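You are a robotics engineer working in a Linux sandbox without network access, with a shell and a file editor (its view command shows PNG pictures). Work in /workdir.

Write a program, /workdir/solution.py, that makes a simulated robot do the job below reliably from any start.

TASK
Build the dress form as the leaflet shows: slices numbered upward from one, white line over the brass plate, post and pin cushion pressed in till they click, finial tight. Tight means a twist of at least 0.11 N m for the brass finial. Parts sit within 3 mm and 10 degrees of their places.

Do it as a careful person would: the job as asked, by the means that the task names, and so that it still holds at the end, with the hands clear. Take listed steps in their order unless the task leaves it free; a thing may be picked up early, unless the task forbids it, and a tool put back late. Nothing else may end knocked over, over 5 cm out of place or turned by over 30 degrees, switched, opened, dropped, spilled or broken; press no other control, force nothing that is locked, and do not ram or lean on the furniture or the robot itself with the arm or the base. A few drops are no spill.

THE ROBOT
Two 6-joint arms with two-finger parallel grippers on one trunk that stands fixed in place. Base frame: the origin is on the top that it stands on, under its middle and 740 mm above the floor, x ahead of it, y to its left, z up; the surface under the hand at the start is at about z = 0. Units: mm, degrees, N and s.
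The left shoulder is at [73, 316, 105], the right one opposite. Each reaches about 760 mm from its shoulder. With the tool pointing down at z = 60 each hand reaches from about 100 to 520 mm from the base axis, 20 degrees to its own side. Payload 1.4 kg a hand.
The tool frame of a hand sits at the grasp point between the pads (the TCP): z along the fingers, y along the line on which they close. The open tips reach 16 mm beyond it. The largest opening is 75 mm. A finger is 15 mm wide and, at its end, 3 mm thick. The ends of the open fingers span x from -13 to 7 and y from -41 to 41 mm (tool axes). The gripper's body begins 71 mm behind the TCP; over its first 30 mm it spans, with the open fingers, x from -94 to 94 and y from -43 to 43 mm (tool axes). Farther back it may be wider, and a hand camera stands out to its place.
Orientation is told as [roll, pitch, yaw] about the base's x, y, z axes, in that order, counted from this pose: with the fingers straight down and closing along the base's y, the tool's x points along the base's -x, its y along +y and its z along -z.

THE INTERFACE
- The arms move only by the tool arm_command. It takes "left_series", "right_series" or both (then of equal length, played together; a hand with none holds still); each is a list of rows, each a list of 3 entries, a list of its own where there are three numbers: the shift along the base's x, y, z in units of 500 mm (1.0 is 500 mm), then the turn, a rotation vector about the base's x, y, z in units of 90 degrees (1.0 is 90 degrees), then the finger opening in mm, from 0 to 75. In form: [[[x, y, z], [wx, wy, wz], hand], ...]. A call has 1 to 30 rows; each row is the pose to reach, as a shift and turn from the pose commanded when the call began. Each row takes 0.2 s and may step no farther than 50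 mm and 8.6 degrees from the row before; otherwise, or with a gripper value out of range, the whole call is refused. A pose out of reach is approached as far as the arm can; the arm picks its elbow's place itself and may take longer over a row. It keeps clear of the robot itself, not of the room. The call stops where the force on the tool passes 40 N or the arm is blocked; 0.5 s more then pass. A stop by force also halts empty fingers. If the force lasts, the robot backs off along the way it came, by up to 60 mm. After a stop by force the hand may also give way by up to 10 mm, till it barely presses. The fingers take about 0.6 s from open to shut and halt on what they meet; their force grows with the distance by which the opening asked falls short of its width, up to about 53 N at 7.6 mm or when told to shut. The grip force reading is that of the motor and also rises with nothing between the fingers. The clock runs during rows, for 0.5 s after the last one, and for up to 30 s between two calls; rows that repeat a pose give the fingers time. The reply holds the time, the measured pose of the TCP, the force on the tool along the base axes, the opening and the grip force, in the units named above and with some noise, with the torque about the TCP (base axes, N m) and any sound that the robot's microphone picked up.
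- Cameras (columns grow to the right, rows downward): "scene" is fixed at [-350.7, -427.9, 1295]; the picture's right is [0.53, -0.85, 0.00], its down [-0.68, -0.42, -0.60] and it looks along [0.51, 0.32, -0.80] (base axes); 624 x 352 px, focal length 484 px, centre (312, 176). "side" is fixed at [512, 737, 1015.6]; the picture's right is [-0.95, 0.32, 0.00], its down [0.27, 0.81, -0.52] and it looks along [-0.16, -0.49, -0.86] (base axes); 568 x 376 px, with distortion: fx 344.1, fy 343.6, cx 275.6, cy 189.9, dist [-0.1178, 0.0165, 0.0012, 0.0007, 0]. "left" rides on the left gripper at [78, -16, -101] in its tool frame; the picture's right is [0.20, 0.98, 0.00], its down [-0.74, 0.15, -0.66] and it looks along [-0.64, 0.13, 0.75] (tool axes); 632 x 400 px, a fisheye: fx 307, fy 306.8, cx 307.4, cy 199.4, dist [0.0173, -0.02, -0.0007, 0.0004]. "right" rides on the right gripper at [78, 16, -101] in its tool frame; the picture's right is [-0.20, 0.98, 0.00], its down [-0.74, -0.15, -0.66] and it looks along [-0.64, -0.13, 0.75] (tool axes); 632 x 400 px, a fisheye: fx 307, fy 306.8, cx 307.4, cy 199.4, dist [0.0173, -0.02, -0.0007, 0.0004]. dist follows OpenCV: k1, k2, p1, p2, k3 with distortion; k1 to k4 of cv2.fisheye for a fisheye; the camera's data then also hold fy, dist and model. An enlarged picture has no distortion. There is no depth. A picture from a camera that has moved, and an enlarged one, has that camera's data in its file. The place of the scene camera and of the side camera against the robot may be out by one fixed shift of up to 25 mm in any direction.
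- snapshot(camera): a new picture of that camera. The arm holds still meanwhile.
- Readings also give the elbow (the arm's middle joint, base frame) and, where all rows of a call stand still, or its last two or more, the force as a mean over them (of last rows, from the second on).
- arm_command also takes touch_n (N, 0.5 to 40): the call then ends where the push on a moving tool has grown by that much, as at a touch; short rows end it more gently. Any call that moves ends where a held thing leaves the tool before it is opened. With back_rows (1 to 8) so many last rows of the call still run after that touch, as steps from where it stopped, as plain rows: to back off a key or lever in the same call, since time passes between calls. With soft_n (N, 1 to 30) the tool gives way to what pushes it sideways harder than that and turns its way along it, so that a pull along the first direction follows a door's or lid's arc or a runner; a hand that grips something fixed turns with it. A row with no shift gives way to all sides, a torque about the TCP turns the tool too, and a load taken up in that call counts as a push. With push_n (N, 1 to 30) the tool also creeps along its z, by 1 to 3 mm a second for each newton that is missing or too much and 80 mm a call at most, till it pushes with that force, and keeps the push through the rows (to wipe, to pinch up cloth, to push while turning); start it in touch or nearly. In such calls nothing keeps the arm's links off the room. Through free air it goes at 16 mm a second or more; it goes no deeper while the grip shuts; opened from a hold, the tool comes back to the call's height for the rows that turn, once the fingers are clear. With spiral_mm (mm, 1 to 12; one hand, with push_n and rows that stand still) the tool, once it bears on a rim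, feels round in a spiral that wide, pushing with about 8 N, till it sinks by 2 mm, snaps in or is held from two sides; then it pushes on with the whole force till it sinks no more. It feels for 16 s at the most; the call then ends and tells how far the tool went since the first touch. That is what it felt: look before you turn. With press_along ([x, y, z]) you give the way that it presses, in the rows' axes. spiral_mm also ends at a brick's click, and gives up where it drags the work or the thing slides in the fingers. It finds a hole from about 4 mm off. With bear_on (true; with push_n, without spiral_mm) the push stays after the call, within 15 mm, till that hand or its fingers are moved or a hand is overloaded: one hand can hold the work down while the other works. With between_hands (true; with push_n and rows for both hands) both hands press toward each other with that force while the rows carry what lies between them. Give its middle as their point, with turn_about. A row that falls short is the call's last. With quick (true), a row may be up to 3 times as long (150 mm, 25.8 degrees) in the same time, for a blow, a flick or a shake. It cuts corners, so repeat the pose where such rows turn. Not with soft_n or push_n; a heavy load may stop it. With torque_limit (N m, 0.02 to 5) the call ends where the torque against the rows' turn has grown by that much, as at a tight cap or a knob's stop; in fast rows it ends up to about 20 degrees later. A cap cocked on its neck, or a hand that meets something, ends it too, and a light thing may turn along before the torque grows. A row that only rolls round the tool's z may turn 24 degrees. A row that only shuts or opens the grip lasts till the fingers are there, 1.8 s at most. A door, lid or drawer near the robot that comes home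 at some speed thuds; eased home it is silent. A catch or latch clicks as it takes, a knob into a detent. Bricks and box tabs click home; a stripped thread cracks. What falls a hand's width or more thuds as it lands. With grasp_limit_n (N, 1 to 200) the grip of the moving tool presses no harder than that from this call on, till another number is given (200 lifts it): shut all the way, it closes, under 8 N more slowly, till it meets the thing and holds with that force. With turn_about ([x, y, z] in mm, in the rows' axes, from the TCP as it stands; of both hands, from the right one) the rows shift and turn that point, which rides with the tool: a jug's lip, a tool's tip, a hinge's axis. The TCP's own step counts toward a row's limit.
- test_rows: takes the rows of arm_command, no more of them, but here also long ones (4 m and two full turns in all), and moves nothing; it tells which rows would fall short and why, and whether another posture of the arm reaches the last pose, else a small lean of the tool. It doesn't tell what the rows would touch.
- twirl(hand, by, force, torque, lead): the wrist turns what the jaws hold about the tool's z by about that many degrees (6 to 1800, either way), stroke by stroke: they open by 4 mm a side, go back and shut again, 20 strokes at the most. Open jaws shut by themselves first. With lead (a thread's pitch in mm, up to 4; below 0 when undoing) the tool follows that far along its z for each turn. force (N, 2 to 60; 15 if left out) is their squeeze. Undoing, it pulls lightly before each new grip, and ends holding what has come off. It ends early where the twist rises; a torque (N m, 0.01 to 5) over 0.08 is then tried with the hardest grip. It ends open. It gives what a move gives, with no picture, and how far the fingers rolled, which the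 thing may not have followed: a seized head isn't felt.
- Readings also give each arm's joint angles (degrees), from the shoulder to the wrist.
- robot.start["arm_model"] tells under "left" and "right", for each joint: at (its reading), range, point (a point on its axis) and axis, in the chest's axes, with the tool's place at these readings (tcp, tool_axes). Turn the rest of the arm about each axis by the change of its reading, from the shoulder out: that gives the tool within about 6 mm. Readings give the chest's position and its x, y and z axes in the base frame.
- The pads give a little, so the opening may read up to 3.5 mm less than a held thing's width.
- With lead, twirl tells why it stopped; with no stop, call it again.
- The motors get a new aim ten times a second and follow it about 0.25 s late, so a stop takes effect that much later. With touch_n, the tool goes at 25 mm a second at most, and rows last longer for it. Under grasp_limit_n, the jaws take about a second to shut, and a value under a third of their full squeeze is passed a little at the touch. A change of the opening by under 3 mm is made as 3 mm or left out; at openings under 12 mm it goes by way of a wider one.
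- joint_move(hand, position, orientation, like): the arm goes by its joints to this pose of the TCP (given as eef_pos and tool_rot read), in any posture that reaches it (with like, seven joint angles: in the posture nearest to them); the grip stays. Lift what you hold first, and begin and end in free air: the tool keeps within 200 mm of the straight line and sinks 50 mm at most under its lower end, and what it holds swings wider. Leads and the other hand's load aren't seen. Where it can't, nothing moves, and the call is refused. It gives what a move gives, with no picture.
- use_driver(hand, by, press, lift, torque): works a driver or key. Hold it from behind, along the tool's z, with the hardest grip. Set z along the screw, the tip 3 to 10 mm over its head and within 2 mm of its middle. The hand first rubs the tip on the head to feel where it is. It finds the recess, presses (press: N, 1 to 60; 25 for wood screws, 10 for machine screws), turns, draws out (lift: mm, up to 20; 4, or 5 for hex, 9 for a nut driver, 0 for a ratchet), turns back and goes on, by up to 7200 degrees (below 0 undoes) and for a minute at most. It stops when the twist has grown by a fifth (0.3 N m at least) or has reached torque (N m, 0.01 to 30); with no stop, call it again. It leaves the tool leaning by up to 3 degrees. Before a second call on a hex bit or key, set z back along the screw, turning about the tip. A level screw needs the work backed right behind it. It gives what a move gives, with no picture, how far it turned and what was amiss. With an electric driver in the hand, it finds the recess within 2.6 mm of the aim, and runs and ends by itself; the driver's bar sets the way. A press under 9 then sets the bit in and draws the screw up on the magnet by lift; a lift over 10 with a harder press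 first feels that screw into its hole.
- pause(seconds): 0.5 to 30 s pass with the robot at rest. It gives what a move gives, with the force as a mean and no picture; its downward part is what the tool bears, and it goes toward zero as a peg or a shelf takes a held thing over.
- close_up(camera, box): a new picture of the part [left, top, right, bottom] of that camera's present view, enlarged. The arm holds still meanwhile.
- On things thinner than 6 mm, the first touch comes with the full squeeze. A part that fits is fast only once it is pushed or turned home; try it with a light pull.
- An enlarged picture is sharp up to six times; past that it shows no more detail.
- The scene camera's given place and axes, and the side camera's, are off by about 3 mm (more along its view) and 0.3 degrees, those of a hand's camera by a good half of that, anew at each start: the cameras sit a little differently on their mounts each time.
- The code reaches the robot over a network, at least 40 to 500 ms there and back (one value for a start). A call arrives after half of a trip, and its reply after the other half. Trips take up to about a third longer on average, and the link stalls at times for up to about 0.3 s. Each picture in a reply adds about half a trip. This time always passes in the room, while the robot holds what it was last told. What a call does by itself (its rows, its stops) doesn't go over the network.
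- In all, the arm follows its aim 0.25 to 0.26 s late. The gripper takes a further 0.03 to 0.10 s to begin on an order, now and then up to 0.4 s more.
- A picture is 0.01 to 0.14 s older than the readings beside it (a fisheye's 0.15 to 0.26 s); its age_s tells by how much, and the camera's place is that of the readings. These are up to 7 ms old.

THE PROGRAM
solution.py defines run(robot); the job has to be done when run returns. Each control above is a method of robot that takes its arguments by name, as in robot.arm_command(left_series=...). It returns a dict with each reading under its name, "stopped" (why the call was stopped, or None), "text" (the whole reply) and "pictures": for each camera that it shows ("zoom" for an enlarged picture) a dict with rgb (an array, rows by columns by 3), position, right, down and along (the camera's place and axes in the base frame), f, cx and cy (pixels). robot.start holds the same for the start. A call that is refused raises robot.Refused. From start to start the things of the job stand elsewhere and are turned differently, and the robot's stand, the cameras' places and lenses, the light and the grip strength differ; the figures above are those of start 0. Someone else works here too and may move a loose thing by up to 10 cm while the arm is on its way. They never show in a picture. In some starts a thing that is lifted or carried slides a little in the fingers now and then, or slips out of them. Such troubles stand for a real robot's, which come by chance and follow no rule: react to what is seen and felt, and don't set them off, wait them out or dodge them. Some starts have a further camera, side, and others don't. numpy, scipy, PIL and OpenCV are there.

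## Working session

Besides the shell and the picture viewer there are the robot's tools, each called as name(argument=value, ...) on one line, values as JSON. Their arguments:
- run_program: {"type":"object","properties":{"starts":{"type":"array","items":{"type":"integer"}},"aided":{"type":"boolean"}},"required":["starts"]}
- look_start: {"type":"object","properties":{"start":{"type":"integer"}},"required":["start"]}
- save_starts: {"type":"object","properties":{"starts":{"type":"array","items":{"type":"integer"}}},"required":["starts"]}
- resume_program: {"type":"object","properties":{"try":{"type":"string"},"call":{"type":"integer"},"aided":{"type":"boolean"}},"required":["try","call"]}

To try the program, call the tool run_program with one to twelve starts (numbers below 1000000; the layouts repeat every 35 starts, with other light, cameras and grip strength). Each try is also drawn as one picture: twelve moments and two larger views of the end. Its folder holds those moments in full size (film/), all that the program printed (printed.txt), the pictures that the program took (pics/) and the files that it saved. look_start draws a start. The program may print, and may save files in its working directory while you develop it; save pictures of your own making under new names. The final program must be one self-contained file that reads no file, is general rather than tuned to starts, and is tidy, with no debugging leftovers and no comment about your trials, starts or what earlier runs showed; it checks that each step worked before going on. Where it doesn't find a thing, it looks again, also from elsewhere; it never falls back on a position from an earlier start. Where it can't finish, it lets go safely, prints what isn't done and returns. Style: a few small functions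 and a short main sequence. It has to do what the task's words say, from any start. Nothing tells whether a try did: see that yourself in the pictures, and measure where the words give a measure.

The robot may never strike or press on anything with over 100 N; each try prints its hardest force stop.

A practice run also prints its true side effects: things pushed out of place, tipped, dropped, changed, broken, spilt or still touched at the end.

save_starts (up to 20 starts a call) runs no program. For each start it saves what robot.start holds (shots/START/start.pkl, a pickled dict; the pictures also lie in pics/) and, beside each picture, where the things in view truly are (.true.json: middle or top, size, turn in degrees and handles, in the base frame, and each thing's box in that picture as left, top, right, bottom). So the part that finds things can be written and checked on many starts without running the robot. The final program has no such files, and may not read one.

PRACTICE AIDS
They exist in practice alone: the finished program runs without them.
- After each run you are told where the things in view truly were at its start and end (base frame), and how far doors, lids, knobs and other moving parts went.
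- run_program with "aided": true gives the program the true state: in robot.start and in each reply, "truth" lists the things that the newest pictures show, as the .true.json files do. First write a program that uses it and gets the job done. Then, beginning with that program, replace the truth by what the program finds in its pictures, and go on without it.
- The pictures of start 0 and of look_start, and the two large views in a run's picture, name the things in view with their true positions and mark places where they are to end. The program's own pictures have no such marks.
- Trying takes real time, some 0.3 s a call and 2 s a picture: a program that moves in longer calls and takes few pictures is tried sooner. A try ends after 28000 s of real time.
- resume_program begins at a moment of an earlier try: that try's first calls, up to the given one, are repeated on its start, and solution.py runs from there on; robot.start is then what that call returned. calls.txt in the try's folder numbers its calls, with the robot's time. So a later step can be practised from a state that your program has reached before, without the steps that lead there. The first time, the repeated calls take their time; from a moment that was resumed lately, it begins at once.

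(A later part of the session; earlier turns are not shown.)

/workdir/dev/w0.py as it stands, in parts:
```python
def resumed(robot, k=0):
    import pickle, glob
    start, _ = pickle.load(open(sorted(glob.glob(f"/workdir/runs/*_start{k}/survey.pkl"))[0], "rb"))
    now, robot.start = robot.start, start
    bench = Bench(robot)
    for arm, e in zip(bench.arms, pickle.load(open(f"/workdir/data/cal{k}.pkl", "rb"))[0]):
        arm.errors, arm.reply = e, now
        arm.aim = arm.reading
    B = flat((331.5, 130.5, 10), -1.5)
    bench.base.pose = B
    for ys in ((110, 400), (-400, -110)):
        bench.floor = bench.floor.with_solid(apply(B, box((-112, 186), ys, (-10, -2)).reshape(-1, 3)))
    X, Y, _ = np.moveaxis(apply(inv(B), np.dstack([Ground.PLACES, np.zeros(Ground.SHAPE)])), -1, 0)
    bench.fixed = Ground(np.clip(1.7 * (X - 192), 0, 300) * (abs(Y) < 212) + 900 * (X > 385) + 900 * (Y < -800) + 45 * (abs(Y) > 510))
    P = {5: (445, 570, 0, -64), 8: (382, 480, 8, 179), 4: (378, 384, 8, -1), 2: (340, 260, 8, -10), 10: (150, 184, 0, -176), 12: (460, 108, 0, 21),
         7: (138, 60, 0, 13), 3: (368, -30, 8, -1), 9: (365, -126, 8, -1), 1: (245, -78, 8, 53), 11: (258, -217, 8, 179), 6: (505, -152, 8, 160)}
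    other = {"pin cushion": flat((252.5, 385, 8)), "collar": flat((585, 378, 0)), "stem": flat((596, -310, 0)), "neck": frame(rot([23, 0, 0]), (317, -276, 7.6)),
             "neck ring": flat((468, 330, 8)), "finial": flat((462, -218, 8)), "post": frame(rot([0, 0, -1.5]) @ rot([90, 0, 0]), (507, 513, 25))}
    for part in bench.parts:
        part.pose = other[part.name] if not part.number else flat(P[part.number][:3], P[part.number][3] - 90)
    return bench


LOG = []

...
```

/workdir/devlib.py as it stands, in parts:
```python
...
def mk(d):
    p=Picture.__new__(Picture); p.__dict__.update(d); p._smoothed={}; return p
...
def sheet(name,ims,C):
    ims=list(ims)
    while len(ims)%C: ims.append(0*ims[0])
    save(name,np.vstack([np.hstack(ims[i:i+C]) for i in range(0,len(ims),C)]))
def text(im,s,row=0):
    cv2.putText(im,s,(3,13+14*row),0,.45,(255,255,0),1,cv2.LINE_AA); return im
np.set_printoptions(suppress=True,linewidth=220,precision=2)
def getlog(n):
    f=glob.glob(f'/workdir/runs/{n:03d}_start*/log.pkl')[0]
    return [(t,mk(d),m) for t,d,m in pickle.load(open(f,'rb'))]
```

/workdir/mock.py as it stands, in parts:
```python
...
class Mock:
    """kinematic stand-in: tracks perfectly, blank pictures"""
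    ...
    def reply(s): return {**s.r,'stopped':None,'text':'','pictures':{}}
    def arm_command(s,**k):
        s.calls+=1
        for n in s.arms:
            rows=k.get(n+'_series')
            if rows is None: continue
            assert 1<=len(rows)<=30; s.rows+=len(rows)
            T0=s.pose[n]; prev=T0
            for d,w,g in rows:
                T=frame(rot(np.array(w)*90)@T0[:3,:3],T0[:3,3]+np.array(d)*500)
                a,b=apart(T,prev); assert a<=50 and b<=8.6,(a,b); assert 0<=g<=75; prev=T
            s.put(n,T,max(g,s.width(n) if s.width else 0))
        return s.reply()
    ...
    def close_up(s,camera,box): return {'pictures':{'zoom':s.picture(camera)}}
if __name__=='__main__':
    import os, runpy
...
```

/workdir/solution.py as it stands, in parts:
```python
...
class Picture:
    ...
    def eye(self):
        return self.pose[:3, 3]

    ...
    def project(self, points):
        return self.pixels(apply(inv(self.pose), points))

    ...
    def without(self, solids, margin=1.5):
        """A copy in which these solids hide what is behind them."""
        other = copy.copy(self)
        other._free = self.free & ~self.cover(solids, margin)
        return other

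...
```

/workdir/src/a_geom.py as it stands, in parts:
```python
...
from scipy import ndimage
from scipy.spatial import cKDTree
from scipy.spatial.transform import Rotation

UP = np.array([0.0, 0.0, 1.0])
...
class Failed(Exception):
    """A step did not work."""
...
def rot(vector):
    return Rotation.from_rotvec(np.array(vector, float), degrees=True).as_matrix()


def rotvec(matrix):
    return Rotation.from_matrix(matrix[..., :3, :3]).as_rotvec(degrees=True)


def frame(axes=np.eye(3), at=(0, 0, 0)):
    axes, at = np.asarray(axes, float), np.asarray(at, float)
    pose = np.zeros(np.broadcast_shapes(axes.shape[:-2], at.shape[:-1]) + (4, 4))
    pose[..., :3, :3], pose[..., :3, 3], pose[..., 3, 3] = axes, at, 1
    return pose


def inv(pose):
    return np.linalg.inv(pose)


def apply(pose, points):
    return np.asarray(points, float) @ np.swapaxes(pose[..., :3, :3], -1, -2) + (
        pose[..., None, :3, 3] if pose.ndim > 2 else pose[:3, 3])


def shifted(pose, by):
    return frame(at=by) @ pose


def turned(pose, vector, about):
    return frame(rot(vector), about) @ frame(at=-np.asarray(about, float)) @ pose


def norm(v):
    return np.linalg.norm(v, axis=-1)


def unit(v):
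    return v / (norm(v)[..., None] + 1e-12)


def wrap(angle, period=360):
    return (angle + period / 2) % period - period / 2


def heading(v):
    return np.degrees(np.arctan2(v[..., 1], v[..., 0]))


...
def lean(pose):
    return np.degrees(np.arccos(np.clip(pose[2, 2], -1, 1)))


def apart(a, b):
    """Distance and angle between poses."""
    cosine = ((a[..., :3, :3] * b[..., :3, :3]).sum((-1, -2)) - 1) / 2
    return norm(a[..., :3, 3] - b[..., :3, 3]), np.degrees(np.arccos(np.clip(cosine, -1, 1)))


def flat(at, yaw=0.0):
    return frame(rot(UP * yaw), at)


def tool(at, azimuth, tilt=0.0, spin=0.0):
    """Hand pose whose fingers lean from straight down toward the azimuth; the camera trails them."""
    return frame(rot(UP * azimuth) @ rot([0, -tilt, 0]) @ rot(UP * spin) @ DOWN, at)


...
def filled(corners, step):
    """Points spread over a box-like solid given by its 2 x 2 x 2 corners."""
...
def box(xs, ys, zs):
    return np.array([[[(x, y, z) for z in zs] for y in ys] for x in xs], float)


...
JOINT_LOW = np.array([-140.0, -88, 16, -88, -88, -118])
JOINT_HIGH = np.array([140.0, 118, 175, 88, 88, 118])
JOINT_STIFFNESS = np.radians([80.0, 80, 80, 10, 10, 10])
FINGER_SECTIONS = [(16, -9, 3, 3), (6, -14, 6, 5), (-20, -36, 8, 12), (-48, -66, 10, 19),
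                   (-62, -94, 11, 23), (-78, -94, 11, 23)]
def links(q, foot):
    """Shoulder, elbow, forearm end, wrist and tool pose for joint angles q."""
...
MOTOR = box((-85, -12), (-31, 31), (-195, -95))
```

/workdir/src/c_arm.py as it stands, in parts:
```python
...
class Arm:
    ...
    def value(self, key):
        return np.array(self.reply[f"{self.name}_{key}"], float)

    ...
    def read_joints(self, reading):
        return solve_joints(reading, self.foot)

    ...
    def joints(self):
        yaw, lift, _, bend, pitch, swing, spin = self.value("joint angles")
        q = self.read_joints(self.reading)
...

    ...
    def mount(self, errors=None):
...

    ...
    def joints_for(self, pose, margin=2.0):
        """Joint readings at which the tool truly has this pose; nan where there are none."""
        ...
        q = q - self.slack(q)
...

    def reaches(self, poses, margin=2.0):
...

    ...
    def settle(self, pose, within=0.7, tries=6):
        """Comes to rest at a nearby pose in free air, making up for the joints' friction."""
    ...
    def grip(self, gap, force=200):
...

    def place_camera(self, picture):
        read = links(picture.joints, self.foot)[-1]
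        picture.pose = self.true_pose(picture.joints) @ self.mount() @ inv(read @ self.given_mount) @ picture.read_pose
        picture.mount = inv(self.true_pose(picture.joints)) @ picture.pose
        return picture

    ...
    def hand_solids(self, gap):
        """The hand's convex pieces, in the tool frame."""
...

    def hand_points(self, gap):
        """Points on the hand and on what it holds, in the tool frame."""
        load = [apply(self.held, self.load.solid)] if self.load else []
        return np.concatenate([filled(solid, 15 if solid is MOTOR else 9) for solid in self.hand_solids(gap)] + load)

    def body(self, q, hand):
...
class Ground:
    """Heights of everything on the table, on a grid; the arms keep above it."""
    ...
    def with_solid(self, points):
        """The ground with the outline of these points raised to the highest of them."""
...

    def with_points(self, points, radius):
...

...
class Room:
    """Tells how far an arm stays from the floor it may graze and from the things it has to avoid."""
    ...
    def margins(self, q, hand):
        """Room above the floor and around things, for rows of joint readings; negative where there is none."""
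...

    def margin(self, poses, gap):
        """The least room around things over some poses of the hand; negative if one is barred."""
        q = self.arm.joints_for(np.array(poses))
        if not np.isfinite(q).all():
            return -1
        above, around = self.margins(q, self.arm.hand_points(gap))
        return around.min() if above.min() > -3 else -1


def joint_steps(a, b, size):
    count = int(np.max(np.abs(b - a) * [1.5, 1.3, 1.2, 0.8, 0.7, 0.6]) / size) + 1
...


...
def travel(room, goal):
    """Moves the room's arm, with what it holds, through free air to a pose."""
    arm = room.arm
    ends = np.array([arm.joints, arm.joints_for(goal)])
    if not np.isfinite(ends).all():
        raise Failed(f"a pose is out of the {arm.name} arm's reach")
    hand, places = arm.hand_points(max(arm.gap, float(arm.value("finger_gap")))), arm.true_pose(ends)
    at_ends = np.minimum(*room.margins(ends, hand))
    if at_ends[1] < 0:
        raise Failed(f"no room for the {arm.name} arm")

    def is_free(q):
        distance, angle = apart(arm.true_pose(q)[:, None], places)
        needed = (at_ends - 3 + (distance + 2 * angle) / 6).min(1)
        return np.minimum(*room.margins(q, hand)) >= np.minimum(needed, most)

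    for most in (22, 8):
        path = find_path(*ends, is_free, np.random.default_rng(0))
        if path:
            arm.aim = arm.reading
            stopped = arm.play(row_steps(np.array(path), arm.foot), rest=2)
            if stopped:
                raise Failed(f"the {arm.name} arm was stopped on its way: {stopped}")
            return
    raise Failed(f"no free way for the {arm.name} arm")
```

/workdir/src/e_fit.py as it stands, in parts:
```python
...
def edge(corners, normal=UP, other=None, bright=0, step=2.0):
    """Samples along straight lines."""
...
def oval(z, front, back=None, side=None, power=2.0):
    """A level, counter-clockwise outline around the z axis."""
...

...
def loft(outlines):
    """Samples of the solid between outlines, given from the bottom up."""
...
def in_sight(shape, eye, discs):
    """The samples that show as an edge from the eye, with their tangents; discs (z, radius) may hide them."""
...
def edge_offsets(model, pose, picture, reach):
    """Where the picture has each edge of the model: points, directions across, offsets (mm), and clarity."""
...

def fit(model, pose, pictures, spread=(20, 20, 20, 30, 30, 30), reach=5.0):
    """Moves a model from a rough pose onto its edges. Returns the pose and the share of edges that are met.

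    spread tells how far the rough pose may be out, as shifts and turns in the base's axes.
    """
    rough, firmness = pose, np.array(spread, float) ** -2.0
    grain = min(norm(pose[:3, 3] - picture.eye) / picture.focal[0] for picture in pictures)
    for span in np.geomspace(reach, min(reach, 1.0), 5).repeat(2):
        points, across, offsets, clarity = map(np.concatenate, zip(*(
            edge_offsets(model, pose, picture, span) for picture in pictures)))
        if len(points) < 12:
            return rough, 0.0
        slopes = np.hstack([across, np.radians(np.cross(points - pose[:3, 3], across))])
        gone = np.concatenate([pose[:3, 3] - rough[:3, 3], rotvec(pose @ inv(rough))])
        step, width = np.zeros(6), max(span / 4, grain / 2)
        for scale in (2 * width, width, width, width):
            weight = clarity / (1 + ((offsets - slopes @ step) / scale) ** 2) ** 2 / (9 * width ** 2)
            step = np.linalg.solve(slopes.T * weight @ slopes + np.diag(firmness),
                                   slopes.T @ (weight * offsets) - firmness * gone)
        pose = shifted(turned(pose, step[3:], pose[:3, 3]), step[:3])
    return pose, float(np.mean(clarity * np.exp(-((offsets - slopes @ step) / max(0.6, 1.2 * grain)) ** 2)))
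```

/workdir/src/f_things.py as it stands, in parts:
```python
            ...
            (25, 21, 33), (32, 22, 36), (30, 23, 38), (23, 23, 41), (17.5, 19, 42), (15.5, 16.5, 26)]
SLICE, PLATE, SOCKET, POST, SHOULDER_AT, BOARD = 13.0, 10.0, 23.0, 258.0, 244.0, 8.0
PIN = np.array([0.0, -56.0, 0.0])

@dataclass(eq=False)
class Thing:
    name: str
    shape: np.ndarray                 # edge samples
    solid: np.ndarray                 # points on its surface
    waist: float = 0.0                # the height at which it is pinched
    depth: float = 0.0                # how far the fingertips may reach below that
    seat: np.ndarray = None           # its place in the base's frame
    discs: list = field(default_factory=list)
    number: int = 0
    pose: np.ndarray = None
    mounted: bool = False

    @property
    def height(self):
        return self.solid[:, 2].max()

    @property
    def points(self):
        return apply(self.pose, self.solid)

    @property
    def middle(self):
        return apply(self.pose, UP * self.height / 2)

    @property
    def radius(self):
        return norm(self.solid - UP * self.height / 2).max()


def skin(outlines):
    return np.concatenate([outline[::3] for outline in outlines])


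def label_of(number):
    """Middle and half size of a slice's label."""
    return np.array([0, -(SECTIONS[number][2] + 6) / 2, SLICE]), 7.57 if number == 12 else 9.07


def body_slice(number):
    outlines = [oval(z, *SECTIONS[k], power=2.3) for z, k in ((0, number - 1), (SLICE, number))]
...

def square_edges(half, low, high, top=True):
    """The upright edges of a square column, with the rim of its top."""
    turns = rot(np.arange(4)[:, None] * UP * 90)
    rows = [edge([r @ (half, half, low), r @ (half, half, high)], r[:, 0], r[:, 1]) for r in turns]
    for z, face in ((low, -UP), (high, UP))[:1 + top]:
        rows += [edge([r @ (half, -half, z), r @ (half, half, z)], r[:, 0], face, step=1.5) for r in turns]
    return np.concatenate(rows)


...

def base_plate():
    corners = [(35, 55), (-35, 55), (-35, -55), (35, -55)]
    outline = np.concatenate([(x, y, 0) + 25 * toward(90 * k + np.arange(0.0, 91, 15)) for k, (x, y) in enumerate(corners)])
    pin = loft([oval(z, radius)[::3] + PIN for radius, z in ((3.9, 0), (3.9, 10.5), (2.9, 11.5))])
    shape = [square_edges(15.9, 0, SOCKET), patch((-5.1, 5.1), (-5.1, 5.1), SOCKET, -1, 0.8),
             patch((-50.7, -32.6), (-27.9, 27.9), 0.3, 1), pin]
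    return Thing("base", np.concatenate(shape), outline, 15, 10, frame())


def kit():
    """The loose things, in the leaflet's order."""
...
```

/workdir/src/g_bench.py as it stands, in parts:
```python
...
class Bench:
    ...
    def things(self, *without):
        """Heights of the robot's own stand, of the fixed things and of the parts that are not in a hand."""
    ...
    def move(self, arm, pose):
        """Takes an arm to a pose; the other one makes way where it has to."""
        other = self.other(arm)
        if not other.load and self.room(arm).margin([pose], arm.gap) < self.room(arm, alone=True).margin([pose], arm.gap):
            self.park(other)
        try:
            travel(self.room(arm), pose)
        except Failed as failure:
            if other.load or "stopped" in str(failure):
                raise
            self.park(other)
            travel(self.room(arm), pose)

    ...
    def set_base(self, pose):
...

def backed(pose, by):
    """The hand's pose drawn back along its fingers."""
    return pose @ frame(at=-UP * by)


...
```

```bash
cd /workdir && python3 - <<'E'
p='src/e_fit.py'; s=open(p).read()
i=s.index('def fit(')
s=s[:i]+'''@dataclass
class Guess:
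    """A rough pose of a model; spread tells how far it may be out, as shifts and turns along the axes."""
    model: object
    pose: np.ndarray
    pictures: list
    spread: tuple
    axes: np.ndarray = field(default_factory=lambda: np.eye(3))


def fit_together(guesses, play, reach):
    """Moves models onto their edges in the same views, each of which may be out by its play (mm).

    Returns the poses and, for each model, the share of its edges that are met.
    """
    poses, shifts, views = [guess.pose for guess in guesses], np.zeros((len(play), 3)), 6 * len(guesses)
    firmness = block_diag(*(g.axes * np.array(spread, float) ** -2.0 @ g.axes.T for g in guesses
                            for spread in (g.spread[:3], g.spread[3:])), np.diag(np.repeat(play, 3) ** -2.0))
    grain = min(norm(poses[0][:3, 3] - picture.eye) / picture.focal[0] for picture in guesses[0].pictures)
    for span in np.geomspace(reach, min(reach, 1.0), 5).repeat(2):
        rows = []
        for k, (guess, pose) in enumerate(zip(guesses, poses)):
            for i, picture in enumerate(guess.pictures):
                points, across, offsets, clarity = edge_offsets(guess.model, shifted(pose, shifts[i]), picture, span)
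                slopes = np.zeros((len(points), len(firmness)))
                slopes[:, 6 * k:6 * k + 6] = np.hstack([across, np.radians(np.cross(points - pose[:3, 3], across))])
                slopes[:, views + 3 * i:views + 3 * i + 3] = across
                rows.append((slopes, offsets, clarity, np.full(len(points), k)))
        slopes, offsets, clarity, owner = map(np.concatenate, zip(*rows))
        gone = np.concatenate([[*(pose - guess.pose)[:3, 3], *rotvec(pose @ inv(guess.pose))]
                               for guess, pose in zip(guesses, poses)] + [shifts.ravel()])
        step, width = np.zeros(len(firmness)), max(span / 4, grain / 2)
        for scale in (2 * width, width, width, width):
            weight = clarity / (1 + ((offsets - slopes @ step) / scale) ** 2) ** 2 / (9 * width ** 2)
            step = np.linalg.solve(slopes.T * weight @ slopes + firmness, slopes.T @ (weight * offsets) - firmness @ gone)
        poses = [shifted(turned(pose, by[3:], pose[:3, 3]), by[:3]) for pose, by in zip(poses, step[:views].reshape(-1, 6))]
        shifts += step[views:].reshape(-1, 3)
    met = clarity * np.exp(-((offsets - slopes @ step) / max(0.6, 1.2 * grain)) ** 2)
    return poses, [float(met[owner == k].sum() / max(20, np.sum(owner == k))) for k in range(len(guesses))]


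def fit(model, pose, pictures, spread, reach=5.0, axes=np.eye(3)):
    play = [0.7 if len(pictures) > 1 else 0.01] * len(pictures)
    poses, scores = fit_together([Guess(model, pose, pictures, spread, axes)], play, reach)
    return poses[0], scores[0]


def best_fit(model, poses, pictures, spread, reach=5.0, axes=np.eye(3), enough=1.0):
    """The best of the fits from several rough poses."""
    best = poses[0], 0.0
    for pose in poses:
        best = max(best, fit(model, pose, pictures, spread, reach, axes), key=lambda result: result[1])
        if best[1] > enough:
            break
    return best
'''
open(p,'w').write(s)
p='src/a_geom.py'; s=open(p).read()
s=s.replace("from scipy.spatial import cKDTree\n","from scipy.linalg import block_diag\nfrom scipy.spatial import cKDTree\n")
s=s.replace("[(16, -9, 3, 3), (6, -14, 6, 5),","[(16, -9, 7, 3), (6, -14, 7, 5),")
open(p,'w').write(s)
p='src/f_things.py'; s=open(p).read()
s=s.replace("258.0, 244.0, 8.0","258.0, 243.2, 8.0")
i=s.index('def square_edges'); j=s.index('def base_plate')
s=s[:i]+'''def square_loft(profile):
    """The edges of a square column whose half width and height follow a profile."""
    rows, turns = [], rot(np.arange(4)[:, None] * UP * 90)
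    faces = [-UP, *(unit(np.array([z - y, 0, a - b])) for (a, y), (b, z) in zip(profile, profile[1:])), UP]
    for turn, next_turn in zip(turns, np.roll(turns, -1, 0)):
        for (a, y), (b, z), face in zip(profile, profile[1:], faces[1:]):
            rows.append(edge([turn @ (a, a, y), turn @ (b, b, z)], turn @ face, next_turn @ face))
        for (a, z), below, above in zip(profile, faces, faces[1:]):
            rows.append(edge([turn @ (a, -a, z), turn @ (a, a, z)], turn @ below, turn @ above, step=1.2))
    return np.concatenate(rows)


def square_post():
    tip = loft([oval(z, radius) for radius, z in ((2.8, SHOULDER_AT + 4), (2.8, POST - 1.6), (1.8, POST))])
    shape = [square_loft([(3.7, 0), (5, 1.3), (5, SHOULDER_AT), (3.1, SHOULDER_AT + 2.9)]), tip[tip[:, 2] > SHOULDER_AT + 4]]
    solid = np.concatenate([filled(box((-5, 5), (-5, 5), (0, SHOULDER_AT)), 11), [UP * POST]])
    return Thing("post", np.concatenate(shape), solid, 125, 9, frame())


'''+s[j:]
s=s.replace("square_edges(15.9, 0, SOCKET)","square_loft([(15.9, 0), (15.9, SOCKET)])")
open(p,'w').write(s)
p='src/g_bench.py'; s=open(p).read()
i=s.index('def backed')
s=s[:i].rstrip()+'\n'
open(p,'w').write(s)
p='src/c_arm.py'; s=open(p).read()
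s=s.replace('''    def hand_points(self, gap):
        """Points on the hand and on what it holds, in the tool frame."""
        load = [apply(self.held, self.load.solid)] if self.load else []
        return np.concatenate([filled(solid, 15 if solid is MOTOR else 9) for solid in self.hand_solids(gap)] + load)
''','''    def hand_points(self, gap):
        """Points on the hand, in the tool frame."""
        return np.concatenate([filled(solid, 15 if solid is MOTOR else 9) for solid in self.hand_solids(gap)])
''')
s=s.replace('''    def margin(self, poses, gap):
        """The least room around things over some poses of the hand; negative if one is barred."""
        q = self.arm.joints_for(np.array(poses))
        if not np.isfinite(q).all():
            return -1
        above, around = self.margins(q, self.arm.hand_points(gap))
        return around.min() if above.min() > -3 else -1
''','''    def margin(self, poses, gap):
        """Room around things for poses of the hand, from the last axis on; negative where a pose is barred."""
        q = self.arm.joints_for(np.reshape(poses, (-1, 4, 4)))
        result, hand = np.full(len(q), -1.0), self.arm.hand_points(gap)
        inside = np.flatnonzero(np.isfinite(q[:, 0]))
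        for part in np.split(inside, range(100, len(inside), 100)) if len(inside) else []:
            above, around = self.margins(q[part], hand)
            result[part] = np.where(above > -3, around, -1)
        return result.reshape(np.shape(poses)[:-2])
''').replace("for poses of the hand, from the last axis on;","for poses of the hand;")
s=s.replace('''    at_ends = np.minimum''','''    hand = np.concatenate([hand, apply(arm.held, arm.load.solid)]) if arm.load else hand
    at_ends = np.minimum''')
s=s.replace('''    def place_camera(self''','''    def press(self, origin, force):
        """Sets the soft joints off from a posture so that the tool pushes down with a force and nothing else."""
        slopes = (links(origin + 0.01 * np.eye(6), self.foot)[-1][:, 2, 3] - links(origin, self.foot)[-1][2, 3]) / 0.01
        goal = origin - force * slopes * np.degrees(1e-3) / JOINT_STIFFNESS
        return self.play(joint_steps(self.read_joints(self.aim), goal, 1.0), rest=1)

    def place_camera(self''')
open(p,'w').write(s)
E
sed -i 's/\.margin(\[pose\], arm.gap)/.margin(pose, arm.gap)/g' src/g_bench.py
cat > src/i_handle.py <<'E'


# ---------------------------------------------------------------- taking and leaving things

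def pinch(point, azimuth, tilt, depth):
    """The hand's pose that has a point between its pads, with the fingertips at most so far below it."""
    sine, cosine = np.sin(np.radians(tilt)), max(0.1, np.cos(np.radians(tilt)))
    toward_edge = np.clip(tilt / 8, -4, 4) if depth < 8 else 0
    beyond = np.clip((depth - (7 - abs(toward_edge)) * abs(sine)) / cosine, 2, 10)
    return tool(point, azimuth, tilt) @ frame(at=(-toward_edge, 0, beyond - 16))


def hover(hand, by=60.0):
    """The hand's pose drawn up and back from a grasp."""
    return shifted(hand, by * unit(UP - hand[..., :3, 2]))


def grasps(part):
    """Poses of the hand on a part, in the part's frame."""
    if part.name == "post":
        ways = itertools.product([UP * z for z in (95, 110, 125, 140)], range(0, 360, 90), [*range(-100, -55, 5), *range(60, 105, 5)])
    elif part.number:
        middle = (part.solid.min(0) + part.solid.max(0)) / 2 * [1, 0, 0]
        ways = itertools.product([middle + UP * (part.waist + up) for up in (0, 3)],
                                 (90, -90) if np.ptp(part.solid[:, 1]) > 67 else (90, -90, 0, 180), range(-30, 55, 5))
    else:
        tilts = range(-30, 55, 5) if lean(part.pose) < 45 else range(-130, 135, 10)
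        ways = itertools.product([UP * (part.waist + up) for up in (0, 2)], range(0, 360, 15), tilts)
    return np.array([pinch(*way, part.depth) for way in ways])


def width(part, grasp):
    return np.ptp(apply(inv(grasp), part.solid)[..., 1], axis=-1)


def opening(part, grasp):
    return float(min(75, np.max(width(part, grasp)) + 12))


def strain(arm, poses):
    """Grows as poses come near the ends of the arm's joints."""
    q = arm.joints_for(poses)
    return np.nan_to_num((np.clip(1 - np.minimum(q - JOINT_LOW, JOINT_HIGH - q) / 15, 0, 1) ** 2).sum(-1), nan=9)


def grasp_costs(room, part, hands, choices):
    """How awkward it is to take or leave a part with each of these poses of the hand; inf where it is barred."""
    margin = np.full(len(hands), -1.0)
    widths = np.round(width(part, choices))
    for size in np.unique(widths):
        same = widths == size
        margin[same] = room.margin(hands[same], opening(part, choices[same]))
        for by in (20, 60):
            same &= margin > 0
            if same.any():
                margin[same] = np.minimum(margin[same], room.margin(hover(hands[same], by), opening(part, choices[same])))
    askew = np.abs(hands[:, 2, 1])
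    return np.where(margin > 0, 8 / np.maximum(margin, 1) + strain(room.arm, hands) + 3 * askew ** 2, np.inf)


def preference(part, choices, tilt):
    """Dislike of grasps for leaning otherwise than wished and for pinching a part away from its waist."""
    leaning = np.degrees(np.arctan2(-choices[:, 2, 0], -choices[:, 2, 2]))
    if part.name == "post":
        return np.abs(choices[:, 2, 3] + 6 * choices[:, 2, 2] - part.waist) / 30 + np.abs(np.abs(leaning) - 65) / 20
    shallow = apply(choices, [(7, 0, 16), (-7, 0, 16)])[..., 2].min(1) - part.waist + part.depth
    return np.abs(leaning - tilt) / 15 + np.clip(shallow, 0, 3) * (part.depth < 8) + 0.7 * (width(part, choices) > 59)


def refit(part, pose, picture):
    """The pose of a part that lies near a pose, and how well it is seen there."""
    nudges = [(0, 0, 0), (7, 0, 0), (-7, 0, 0), (0, 7, 0), (0, -7, 0)]
    spread = (6, 6, 2, 4, 4, 6) if part.number or lean(pose) > 45 else (6, 6, 2, 3, 3, 0.1)
    return best_fit(part, [shifted(pose, by) for by in nudges], [picture], spread, enough=0.6)


def take(bench, arm, part, grasp):
    """Looks at a part from close by, grasps it and lifts it."""
    arm.grip(opening(part, grasp))
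    bench.move(arm, hover(part.pose @ grasp))
    arm.settle(hover(part.pose @ grasp), within=2)
    picture = arm.close_up(part.middle, part.radius + 12)
    pose, score = refit(part, part.pose, picture)
    trace("look", picture, part=part.name, pose=pose, score=score, was=part.pose)
    if score < 0.3:
        raise Failed(f"the {part.name} is not where it was")
    part.pose = pose
    hand = pose @ grasp
    arm.settle(hover(hand, 20))
    arm.line(hand, step=6, rest=1)
    arm.settle(hand, within=1, tries=2)
    trace("at", arm, off=(inv(hand) @ arm.pose)[:3, 3])
    gap = arm.grip(0, 200 if part.name in ("post", "finial") else 30)
    trace("gripped", arm, want=width(part, grasp))
    if not -6 < gap - width(part, grasp) < 3:
        raise Failed(f"the fingers missed the {part.name}")
    arm.load, arm.held = part, inv(arm.pose) @ pose
    arm.held[1, 3] = inv(grasp)[1, 3]
    if arm.line(hover(hand), rest=1):
        raise Failed(f"the {part.name} did not come along")
    check_held(arm)


HELD_SPREAD = (4, 1, 4, 3, 8, 3)


def check_held(arm):
    """Measures how the hand holds its load."""
    part, hand = arm.load, arm.pose
    picture = arm.close_up(hand[:3, 3], min(part.radius + 8, 60))
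    guesses = [hand @ turned(shifted(arm.held, by), [0, pitch, 0], UP * 10) for by, pitch in
               [((0, 0, 0), 0), ((0, 0, 0), 12), ((0, 0, 0), -12), ((5, 0, 0), 0), ((-5, 0, 0), 0), ((0, 0, 5), 0)]]
    pose, score = best_fit(part, guesses, [picture], HELD_SPREAD, 4, hand[:3, :3], enough=0.6)
    trace("held", picture, part=part.name, pose=pose, score=score, was=hand @ arm.held)
    if score < 0.3:
        raise Failed(f"the {part.name} is not in the fingers as it should be")
    arm.held = inv(hand) @ pose


def release(arm):
    """Opens the fingers and draws the hand back from what it held."""
    part, hand = arm.load, arm.pose
    part.pose, arm.load = hand @ arm.held, None
    arm.grip(opening(part, inv(arm.held)))
    arm.aim = arm.reading
    arm.line(hover(hand), step=10, rest=1)


def put(bench, arm, pose):
    """Sets the load down on the table."""
    part, hand = arm.load, pose @ inv(arm.held)
    bench.move(arm, hover(hand))
    check_held(arm)
    hand = pose @ inv(arm.held)
    arm.settle(hover(hand, 15), within=1.5)
    arm.line(shifted(hand, -1.5 * UP), step=4, rest=1)
    trace("put", arm, off=(inv(hand) @ arm.pose)[:3, 3])
    release(arm)
    picture = arm.close_up(part.middle, part.radius + 12)
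    part.pose, score = refit(part, pose, picture)
    trace("look", picture, part=part.name, pose=part.pose, score=score, was=pose)


def free_spots(bench, part):
    """Level places on the table with room for a part, and how much room each has."""
    floor = bench.floor.with_solid(bench.base.points).heights
    step = cv2.morphologyEx(floor, cv2.MORPH_GRADIENT, np.ones((3, 3))) > 2
    taken = bench.things(part).with_solid(bench.base.points).heights > 0
    level, room = (cv2.distanceTransform((~mask).astype(np.uint8), cv2.DIST_L2, 5)[::8, ::8] * Ground.CELL for mask in (step, taken))
    good = (level > part.radius + 4) & (room > part.radius + 12) & (Ground.PLACES[::8, ::8, 0] > 90)
    return np.dstack([Ground.PLACES, floor])[::8, ::8][good], room[good] - part.radius


def restage(bench, part, builder, wanted):
    """Moves a part to where the building arm can take it by one of the wanted grasps, or at least toward there."""
    choices, rooms = grasps(part), {arm: bench.room(arm, part, alone=True) for arm in bench.arms}
    costs = {arm: grasp_costs(rooms[arm], part, part.pose @ choices, choices) + preference(part, choices, 15) for arm in bench.arms}
    picks = [(cost[i], arm, choices[i]) for arm, cost in costs.items() for i in np.argsort(cost)[:25] if np.isfinite(cost[i])]
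    if not picks:
        raise Failed(f"no way to grasp the {part.name}")
    spots, room = free_spots(bench, part)
    away = norm((spots - builder.foot)[:, :2])
    order = np.abs(away - 340) / 150 + 40 / np.minimum(room, 80) + norm(spots - part.middle) / 400
    facing = heading(-wanted[0][:3, 0])
    plans = []
    for k in np.argsort(order)[:400]:
        if sum(cost < 50 for cost, *_ in plans) > 60:
            break
        for off in (0, 35, -35, 70, -70, 180):
            pose = flat(spots[k], heading(spots[k] - builder.foot) + off - facing)
            ways = [(cost, arm, grasp) for cost, arm, grasp in picks if arm.reaches([pose @ grasp, hover(pose @ grasp)])]
            after = min(50, grasp_costs(rooms[builder], part, pose @ wanted, wanted).min()) if ways else 50
            for cost, arm, grasp in sorted(ways, key=lambda way: way[0])[:3]:
                cost += grasp_costs(rooms[arm], part, (pose @ grasp)[None], grasp[None])[0]
                plans += [(cost + after + order[k] + abs(off) / 70, arm, grasp, pose)] if np.isfinite(cost) else []
    if not plans:
        raise Failed(f"no place for the {part.name}")
    _, arm, grasp, pose = min(plans, key=lambda plan: plan[0])
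    trace("restage", arm, part=part.name, to=pose[:3, 3], cost=_)
    take(bench, arm, part, grasp)
    put(bench, arm, pose)
E
cat > src/j_job.py <<'E'


# ---------------------------------------------------------------- the job

def builder_of(bench):
    return min(bench.arms, key=lambda arm: norm(bench.base.pose[:3, 3] - arm.foot))


def watch(bench, arm, point, hand):
    """Brings the other arm's camera to where it sees a point from beside the working hand."""
    other = bench.other(arm)
    body = arm.body(arm.joints_for(np.array([hand, hover(hand)]), margin=-1), arm.hand_points(75.0))[0].reshape(-1, 3)
    room = Room(other, bench.floor, bench.things().with_points(body, 25))
    ways = np.array(list(itertools.product(range(-130, 131, 10), range(0, 50, 10), (170, 220, 280, 350, 430))), float)
    eyes = other.mount()[:3, 3] + ways[:, 2:] * unit(np.array([-1.0, 0, 1]))
    poses = np.array([tool(point, azimuth, tilt) for azimuth, tilt, _ in ways]) @ frame(at=-eyes)
    sights = unit(apply(poses, other.mount()[None, :3, 3])[:, 0] - point)
    far = body[norm(body - point) > 60][::3] - point
    hidden = (unit(far) @ sights.T > np.cos(0.2)).any(0)
    cost = ways[:, 2] / 120 + 2 * (1 - np.abs(sights @ hand[:3, 1])) + 3 * np.abs(sights[:, 2] - 0.35) + 5 * hidden + strain(other, poses)
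    cost[room.margin(poses, 75.0) < 14] = np.inf
    if not np.isfinite(cost).any():
        raise Failed("no place to watch from")
    other.grip(75)
    bench.move(other, poses[cost.argmin()])


def hand_hulls(arm):
    return [apply(arm.pose, filled(solid, 20)) for solid in arm.hand_solids(float(arm.value("finger_gap")))]


def align(bench, arm, target, place, point):
    """Holds the load at a place in the base's frame, as both cameras see it against the target."""
    part, other, error = arm.load, bench.other(arm), (99, 99)
    for _ in range(5):
        arm.settle(bench.base.pose @ place @ inv(arm.held), within=0.4)
        hand, middle = arm.pose, apply(bench.base.pose, point)
        own = arm.close_up(hand[:3, 3] if part is bench.post else middle, 55)
        side = other.close_up(middle, 60).without(hand_hulls(arm), 2.5)
        behind = [picture.without([apply(hand @ arm.held, part.solid)], 3) for picture in (own, side)]
        guesses = [Guess(part, hand @ arm.held, [own, side], HELD_SPREAD, hand[:3, :3]),
                   Guess(target, bench.base.pose @ target.seat, behind, (3, 3, 2, 0.1, 0.1, 0.3))]
        (pose, found), scores = fit_together(guesses, [0.01, 3], 5)
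        trace("align", own, part=part.name, pose=pose, score=scores[0], was=hand @ arm.held, target=(target.name, found, scores[1]), side=side)
        if min(scores) < 0.3:
            raise Failed(f"the {part.name} and the {target.name} are not seen as they should be")
        arm.held = inv(hand) @ pose
        bench.set_base(found @ inv(target.seat))
        error = apart(pose, bench.base.pose @ place)
        trace("error", arm, error=(inv(bench.base.pose @ place) @ pose)[:3, 3], turn=rotvec(inv(bench.base.pose @ place) @ pose))
        if error[0] < 0.8 and error[1] < 1.0:
            return
    if error[0] > 2 or error[1] > 2.5:
        raise Failed(f"the {part.name} cannot be held steady over its place")


def sink(arm, depth, step=3.0, lag=3.0):
    """Lowers the hand straight down; tells how far it got before something held it up."""
    start = arm.pose
    for done in np.linspace(0, depth, int(depth / step) + 2)[1:]:
        stopped = arm.line(shifted(start, -UP * done), step=3)
        trace("sink", arm, done=done, off=arm.pose[:3, 3] - start[:3, 3] + UP * done)
        if stopped or start[2, 3] - arm.pose[2, 3] < done - lag:
            break
    return start[2, 3] - arm.pose[2, 3]


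def press_home(arm):
    """Presses down ever harder till it clicks."""
    arm.aim, arm.sounds, origin = arm.reading, "", arm.joints
    for force in range(6, 37, 5):
        stopped = arm.press(origin, force)
        heard = arm.sounds
        trace("press", arm, force=force, text=arm.reply["text"][-200:] if stopped else "")
        if stopped or "click" in heard:
            break
    if not stopped:
        arm.press(origin, 1)
    arm.aim = arm.reading
    return "click" in heard


def look_at_base(bench, arm):
    picture = arm.close_up(bench.base.pose[:3, 3], 65).without([part.points for part in bench.parts if part.mounted])
    guesses = [shifted(bench.base.pose, by) for by in [(0, 0, 0), (8, 0, 0), (-8, 0, 0), (0, 8, 0), (0, -8, 0)]]
    pose, score = best_fit(bench.base, guesses, [picture], (6, 6, 2, 0.2, 0.2, 4), enough=0.6)
    trace("base", picture, part="base", pose=pose, score=score, was=bench.base.pose)
    if score < 0.4:
        raise Failed("the base is not where it was")
    bench.set_base(pose)


def turn_base(bench):
    """Turns the base so that the arm can hold slices by their narrow way at the top of the post."""
    arm, base = builder_of(bench), bench.base
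    by = wrap(heading(base.pose[:3, 3] - arm.foot) - heading(base.pose[:3, 1]), 180)
    if abs(by) < 20:
        return
    by -= 8 * np.sign(by)
    choices = np.array([pinch(UP * base.waist, azimuth, tilt, base.depth) for azimuth in range(0, 360, 90) for tilt in (0, 10, 20)])
    room = bench.room(arm, base, alone=True)
    sweep = np.array([turned(base.pose, UP * angle, base.pose[:3, 3]) @ choices for angle in np.linspace(0, by, 8)])
    cost = np.where(room.margin(np.concatenate([sweep, hover(sweep)]), 50) > 0, 0, np.inf).max(0) + strain(arm, sweep.reshape(-1, 4, 4)).reshape(8, -1).max(0)
    grasp = choices[cost.argmin()]
    arm.grip(50)
    bench.move(arm, hover(base.pose @ grasp))
    look_at_base(bench, arm)
    arm.settle(hover(base.pose @ grasp, 25))
    arm.line(base.pose @ grasp, step=6, rest=1)
    arm.grip(0, 40)
    hand = arm.pose
    arm.play(arm.joints_for(np.array([turned(hand, UP * angle, base.pose[:3, 3]) for angle in np.linspace(0, by, 20)])), rest=1)
    moved = arm.pose @ inv(hand) @ base.pose
    bench.set_base(flat([*moved[:2, 3], base.pose[2, 3]], heading(moved[:3, 0])))
    arm.grip(50)
    arm.line(hover(arm.pose), rest=1)
    look_at_base(bench, arm)


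def places_for(part, height):
    """A part's poses over its seat that are all the same to it, in the base's frame."""
    turns = [0] if part.number else range(0, 360, 90 if part.name == "post" else 15)
    return np.array([frame(at=UP * (height - part.seat[2, 3])) @ part.seat @ flat((0, 0, 0), turn) for turn in turns])


def entry_height(bench, part):
    """Height of a part's bottom, in the base's frame, as it comes to what it goes on."""
    return {bench.cushion: 11.5, bench.post: SOCKET}.get(part, POST)


def placing_costs(bench, room, part, choices):
    """For each grasp and each of the part's equal places: how awkward it is to bring the part there."""
    places = bench.base.pose @ places_for(part, entry_height(bench, part))
    hands = places[None] @ choices[:, None]
    costs = sum(strain(room.arm, shifted(hands, UP * up).reshape(-1, 4, 4)) for up in (18, -12)).reshape(hands.shape[:2])
    costs += np.abs(wrap(heading(-hands[..., :3, 0]) - heading(places[0, :3, 3] - room.arm.foot))) / 90
    for i in range(len(choices)):
        for k in np.argsort(costs[i])[:4]:
            if costs[i, k] < 9 and room.margin([shifted(hands[i, k], UP * up) for up in (18, -8)], opening(part, choices[i])).min() >= 4:
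                costs[i, np.arange(len(places)) != k] = np.inf
                break
        else:
            costs[i] = np.inf
    return costs


def fetch(bench, part):
    """Gets a part into the building arm's hand, held so that it can be mounted."""
    arm = builder_of(bench)
    for _ in range(4):
        choices, room = grasps(part), bench.room(arm, part, alone=True)
        costs = placing_costs(bench, room, part, choices).min(1) + preference(part, choices, 10 if part is bench.cushion else 40)
        choices, costs = choices[np.isfinite(costs)], costs[np.isfinite(costs)]
        if not len(choices):
            raise Failed(f"the {part.name} cannot be brought to its place")
        total = costs + grasp_costs(room, part, part.pose @ choices, choices)
        if total.min() < costs.min() + 6:
            trace("fetch", arm, part=part.name, cost=(total.min(), costs.min()), tilt=lean(choices[total.argmin()] @ np.diag([1, -1, -1, 1])))
            take(bench, arm, part, choices[total.argmin()])
            return arm
        restage(bench, part, arm, choices[np.argsort(costs)[:1]])
    raise Failed(f"the {part.name} cannot be grasped the right way")


def bring(bench, part, above=4.0):
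    """Fetches a part and holds it right over what it goes on. Returns the arm."""
    arm, entry = fetch(bench, part), entry_height(bench, part)
    costs = placing_costs(bench, bench.room(arm, part, alone=True), part, inv(arm.held)[None])[0]
    if not np.isfinite(costs).any():
        raise Failed(f"the {part.name} sits badly in the fingers")
    place = places_for(part, entry + above)[costs.argmin()]
    hand, point = bench.base.pose @ place @ inv(arm.held), place[:3, 3]
    watch(bench, arm, apply(bench.base.pose, point), hand)
    bench.move(arm, shifted(hand, UP * 14))
    check_held(arm)
    align(bench, arm, bench.post if bench.post.mounted and entry == POST else bench.base, place, point)
    return arm


def mount_cushion(bench):
    arm = bring(bench, bench.cushion)
    sink(arm, 15.5)
    clicked = press_home(arm)
    release(arm)
    bench.cushion.mounted = clicked


def mount_post(bench):
    post = bench.post
    arm = bring(bench, post)
    sink(arm, 27)
    release(arm)


def mount_on_post(bench, part):
    arm = bring(bench, part)
    room = bench.room(arm, *(other for other in bench.parts if other is not bench.post))
    depths = np.arange(3, (arm.pose @ arm.held)[2, 3] - bench.base.pose[2, 3] - part.seat[2, 3] + 1, 3.0)
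    clear = room.margin(shifted(arm.pose, -UP * depths[:, None]), opening(part, inv(arm.held))) >= 4
    depth = depths[np.logical_and.accumulate(clear)].max()
    got = sink(arm, 30)
    if got > 26:
        sink(arm, depth - got, step=15)
    release(arm)
    part.mounted = True
    bench.set_base(bench.base.pose)
    picture = arm.close_up(part.middle, 60)
    pose, score = fit(part, part.pose, [picture], (2, 2, 3, 1, 1, 2))
    trace("seat", picture, part=part.name, pose=pose, score=score, was=part.pose)
E
cat > dev/trace.py <<'E'
LOG = []
OUT = open("trace.txt", "w")


def trace(tag, what, **more):
    import pickle
    np.set_printoptions(suppress=True, precision=1, linewidth=250)
    if isinstance(what, Picture):
        strip = lambda p: {**p.__dict__, "_free": None, "_smoothed": {}, "mask": np.packbits(p.free)}
        if "side" in more:
            more["side"] = strip(more["side"])
        with open("log.pkl", "ab") as f:
            pickle.dump((tag, strip(what), more), f)
        line = f"#{len(LOG)} {tag} {more.get('part')} score {more.get('score', 0):.2f}"
        LOG.append(tag)
        if "pose" in more:
            line += f" at {more['pose'][:3, 3]} lean {lean(more['pose']):.0f}"
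        if "was" in more:
            line += f" moved {(more['pose'] - more['was'])[:3, 3]} {rotvec(more['pose'] @ inv(more['was']))}"
        if "target" in more:
            line += f" | {more['target'][0]} {more['target'][1][:3, 3]} {more['target'][2]:.2f}"
    elif isinstance(what, Arm):
        line = f"{tag} {what.name} t={what.reply.get('t')} {what.pose[:3, 3]} F{what.value('wrist_force')} gap {what.value('finger_gap')} " + " ".join(
            f"{k}={np.round(v, 1) if not isinstance(v, str) else v}" for k, v in more.items()) + " " + what.sounds[-80:]
    else:
        line = f"{tag} {what} {more}"
    print(line, file=OUT, flush=True)


E
python3 - <<'E'
p='/workdir/dev/w0.py'; s=open(p).read()
s=s[:s.index('LOG = []')]
s=s.replace("(507, 513, 25)","(509, 508, 24)")
open(p,'w').write(s)
p='/workdir/devlib.py'; s=open(p).read()
s=s[:s.index('def getlog')]+'''def getlog(n,k='*'):
    f=open(glob.glob(f'/workdir/runs/{n:03d}_start{k}/log.pkl')[0],'rb'); out=[]
    def pic(d):
        p=mk(d)
        if 'mask' in d: p._free=np.unpackbits(d['mask'])[:p.rgb.shape[0]*p.rgb.shape[1]].reshape(p.rgb.shape[:2])>0
        return p
    while True:
        try: t,d,m=pickle.load(f)
        except EOFError: return out
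        if 'side' in m: m['side']=pic(m['side'])
        out.append((t,pic(d),m))
KIT={p.name:p for p in kit()+[base_plate()]}
def overlay(pic,items,size=400):
    im=pic.rgb.copy(); im[~pic.free]=(im[~pic.free]*.6+[30,0,0]).astype(np.uint8)
    k=size/im.shape[1]; im=cv2.resize(im,(size,int(im.shape[0]*k)),interpolation=cv2.INTER_AREA)
    for (model,pose),c in zip(items,[(0,255,255),(255,255,0),(255,0,255)]*20):
        px=(pic.project(apply(pose,in_sight(model.shape,apply(inv(pose),pic.eye),model.discs)[0]))+.5)*k-.5
        for u,v in px: cv2.circle(im,(int(u*16),int(v*16)),12,c,-1,cv2.LINE_AA,4)
    out=np.zeros((size,size,3),np.uint8); out[:len(im)]=im[:size]
    return out
def show(n,idx,k='*',size=400,C=4,name='a'):
    L=getlog(n,k); ims=[]
    for i in idx:
        t,p,m=L[i]; items=[(KIT[m['part']],m['pose'])] if 'pose' in m else []
        if 'target' in m: items.append((KIT[m['target'][0]],m['target'][1]))
        for q in [p]+([m['side']] if 'side' in m else []): ims.append(text(overlay(q,items,size),f"#{i} {t} {m.get('part')} {m.get('score',0):.2f}"))
    sheet(name,ims,C)
'''
open(p,'w').write(s)
p='/workdir/mock.py'; s=open(p).read()
s=s[:s.index("if __name__")]+'''def fake(g,robot):
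    g['fit_together']=lambda guesses,play,reach:([x.pose for x in guesses],[.9]*len(guesses))
    take=g['take']; W={}
    def take2(bench,arm,part,grasp):
        W[arm.name]=float(g['width'](part,grasp)); take(bench,arm,part,grasp)
    g['take']=take2; robot.width=lambda n:W.get(n,0)
    ph=g['press_home']; g['press_home']=lambda arm:(True)
if __name__=='__main__':
    import os
    os.makedirs('/tmp/mock',exist_ok=True); os.chdir('/tmp/mock')
    if os.path.exists('log.pkl'): os.remove('log.pkl')
    r=Mock(pickle.load(open('/workdir/shots/0/start.pkl','rb')))
    g={'__name__':'lib'}; exec(compile(open('/workdir/solution.py').read(),'solution.py','exec'),g); fake(g,r)
    g['run'](r); print('calls',r.calls)
'''
s=s.replace("s.put(n,T,max(g,s.width(n) if s.width else 0))","s.put(n,T,g or (s.width(n) if s.width else 0))")
open(p,'w').write(s)
E
cat > dev/e2.py <<'E'
def run(robot):
    bench = resumed(robot)
    turn_base(bench)
    mount_cushion(bench)
    mount_post(bench)
    arm = builder_of(bench)
    trace("end", bench.other(arm).close_up(bench.base.pose[:3, 3] + UP * 30, 70))
E
export OMP_NUM_THREADS=1 OPENBLAS_NUM_THREADS=1; python3 build.py dev/trace.py dev/w0.py dev/e2.py && time python3 mock.py; grep -v "^sink" /tmp/mock/trace.txt | cut -c1-170
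```

```text
1414 lines
calls 48
#0 base base score 0.90 at [331.5 130.5  10. ] lean 0 moved [0. 0. 0.] [0. 0. 0.]
#1 base base score 0.90 at [331.5 130.5  10. ] lean 0 moved [0. 0. 0.] [0. 0. 0.]
fetch left t=0.0 [331.5 130.5  91. ] F[ 0.1 -1.   0. ] gap 50.0 part=pin cushion cost=[0.4 0.1] tilt=10.0 
#2 look pin cushion score 0.90 at [252.5 385.    8. ] lean 0 moved [0. 0. 0.] [0. 0. 0.]
at left t=0.0 [252. 385.  26.] F[ 0.1 -1.   0. ] gap 48.0 off=[-0.  0. -0.] 
gripped left t=0.0 [252. 385.  26.] F[ 0.1 -1.   0. ] gap 36.0 want=36.0 
#3 held pin cushion score 0.90 at [247.3 385.   67.8] lean 0 moved [0. 0. 0.] [-0. -0.  0.]
#4 held pin cushion score 0.90 at [374.4  94.5  39.5] lean 0 moved [0. 0. 0.] [-0. -0.  0.]
#5 align pin cushion score 0.90 at [374.4  94.5  25.5] lean 0 moved [0. 0. 0.] [-0. -0. -0.] | base [331.5 130.5  10. ] 0.90
error left t=0.0 [374.   94.8  43.5] F[ 0.1 -1.   0. ] gap 36.0 error=[0. 0. 0.] turn=[ 0. -0.  0.] 
fetch left t=0.0 [370.   98.2  87.8] F[ 0.1 -1.   0. ] gap 47.99999999994358 part=post cost=[1.1 0.1] tilt=65.0 
#6 look post score 0.90 at [509. 508.  24.] lean 90 moved [0. 0. 0.] [ 0. -0.  0.]
at left t=0.0 [505.6 378.9  32.8] F[ 0.1 -1.   0. ] gap 22.0 off=[ 0.  0. -0.] 
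gripped left t=0.0 [505.6 378.9  32.8] F[ 0.1 -1.   0. ] gap 10.000000000000002 want=10.0 
#7 held post score 0.90 at [508.7 495.   82.6] lean 90 moved [0. 0. 0.] [-0.  0.  0.]
#8 held post score 0.90 at [331.5 130.5  51. ] lean 0 moved [0. 0. 0.] [0. 0. 0.]
#9 align post score 0.90 at [331.5 130.5  37. ] lean 0 moved [0. 0. 0.] [-0. -0. -0.] | base [331.5 130.5  10. ] 0.90
error left t=0.0 [324.8 136.2 166.1] F[ 0.1 -1.   0. ] gap 10.000000000000002 error=[ 0. -0.  0.] turn=[-0. -0.  0.] 
#10 end None score 0.00
real	0m12.886s
user	0m12.314s
sys	0m0.315s
```

resume_program(try="007_start0", call=65)

```text
start 0: the program ran to its end; ended at 278 s after 133 calls; force stops 0; side effects: none; picture: runs/013_start0/film.png
truly, at the start (base frame, mm): brass collar middle [584.0, 397.0, 5.0], turned -152.0 degrees; turned stem middle [600.0, -292.0, 15.0], turned 14.0 degrees; blue body slice middle [243.0, -68.0, 15.0], turned 54.0 degrees; pink body slice middle [332.0, 273.0, 15.0], turned -9.0 degrees; yellow body slice middle [367.0, -18.0, 15.0], turned 0.0 degrees; green body slice middle [367.0, 396.0, 15.0], turned 0.0 degrees; blue body slice middle [433.0, 593.0, 7.0], turned -63.0 degrees; pink body slice middle [508.0, -137.0, 15.0], turned 161.0 degrees; yellow body slice middle [136.0, 63.0, 7.0], turned 14.0 degrees; green body slice middle [367.0, 495.0, 15.0], turned 180.0 degrees; blue body slice middle [367.0, -120.0, 15.0], turned 0.0 degrees; pink body slice middle [142.0, 191.0, 7.0], turned -175.0 degrees; yellow body slice middle [262.0, -210.0, 15.0], turned 180.0 degrees; green body slice middle [463.0, 122.0, 7.0], turned 22.0 degrees; linen neck middle [324.0, -270.0, 14.0], turned 30.0 degrees; neck ring middle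 [457.0, 344.0, 12.0], turned -170.0 degrees
truly, at the end (base frame, mm): brass collar middle [584.0, 397.0, 5.0], turned -152.0 degrees; turned stem middle [600.0, -292.0, 15.0], turned 14.0 degrees; blue body slice middle [243.0, -68.0, 15.0], turned 54.0 degrees; pink body slice middle [332.0, 273.0, 15.0], turned -9.0 degrees; yellow body slice middle [367.0, -18.0, 15.0], turned 0.0 degrees; green body slice middle [367.0, 396.0, 15.0], turned 0.0 degrees; blue body slice middle [433.0, 593.0, 7.0], turned -63.0 degrees; pink body slice middle [508.0, -137.0, 15.0], turned 161.0 degrees; yellow body slice middle [136.0, 63.0, 7.0], turned 14.0 degrees; green body slice middle [367.0, 495.0, 15.0], turned 180.0 degrees; blue body slice middle [367.0, -120.0, 15.0], turned 0.0 degrees; pink body slice middle [142.0, 191.0, 7.0], turned -175.0 degrees; yellow body slice middle [262.0, -210.0, 15.0], turned 180.0 degrees; green body slice middle [463.0, 122.0, 7.0], turned 22.0 degrees; linen neck middle [324.0, -270.0, 14.0], turned 30.0 degrees; neck ring middle [457.0, 344.0, 12.0], turned -170.0 degrees
```

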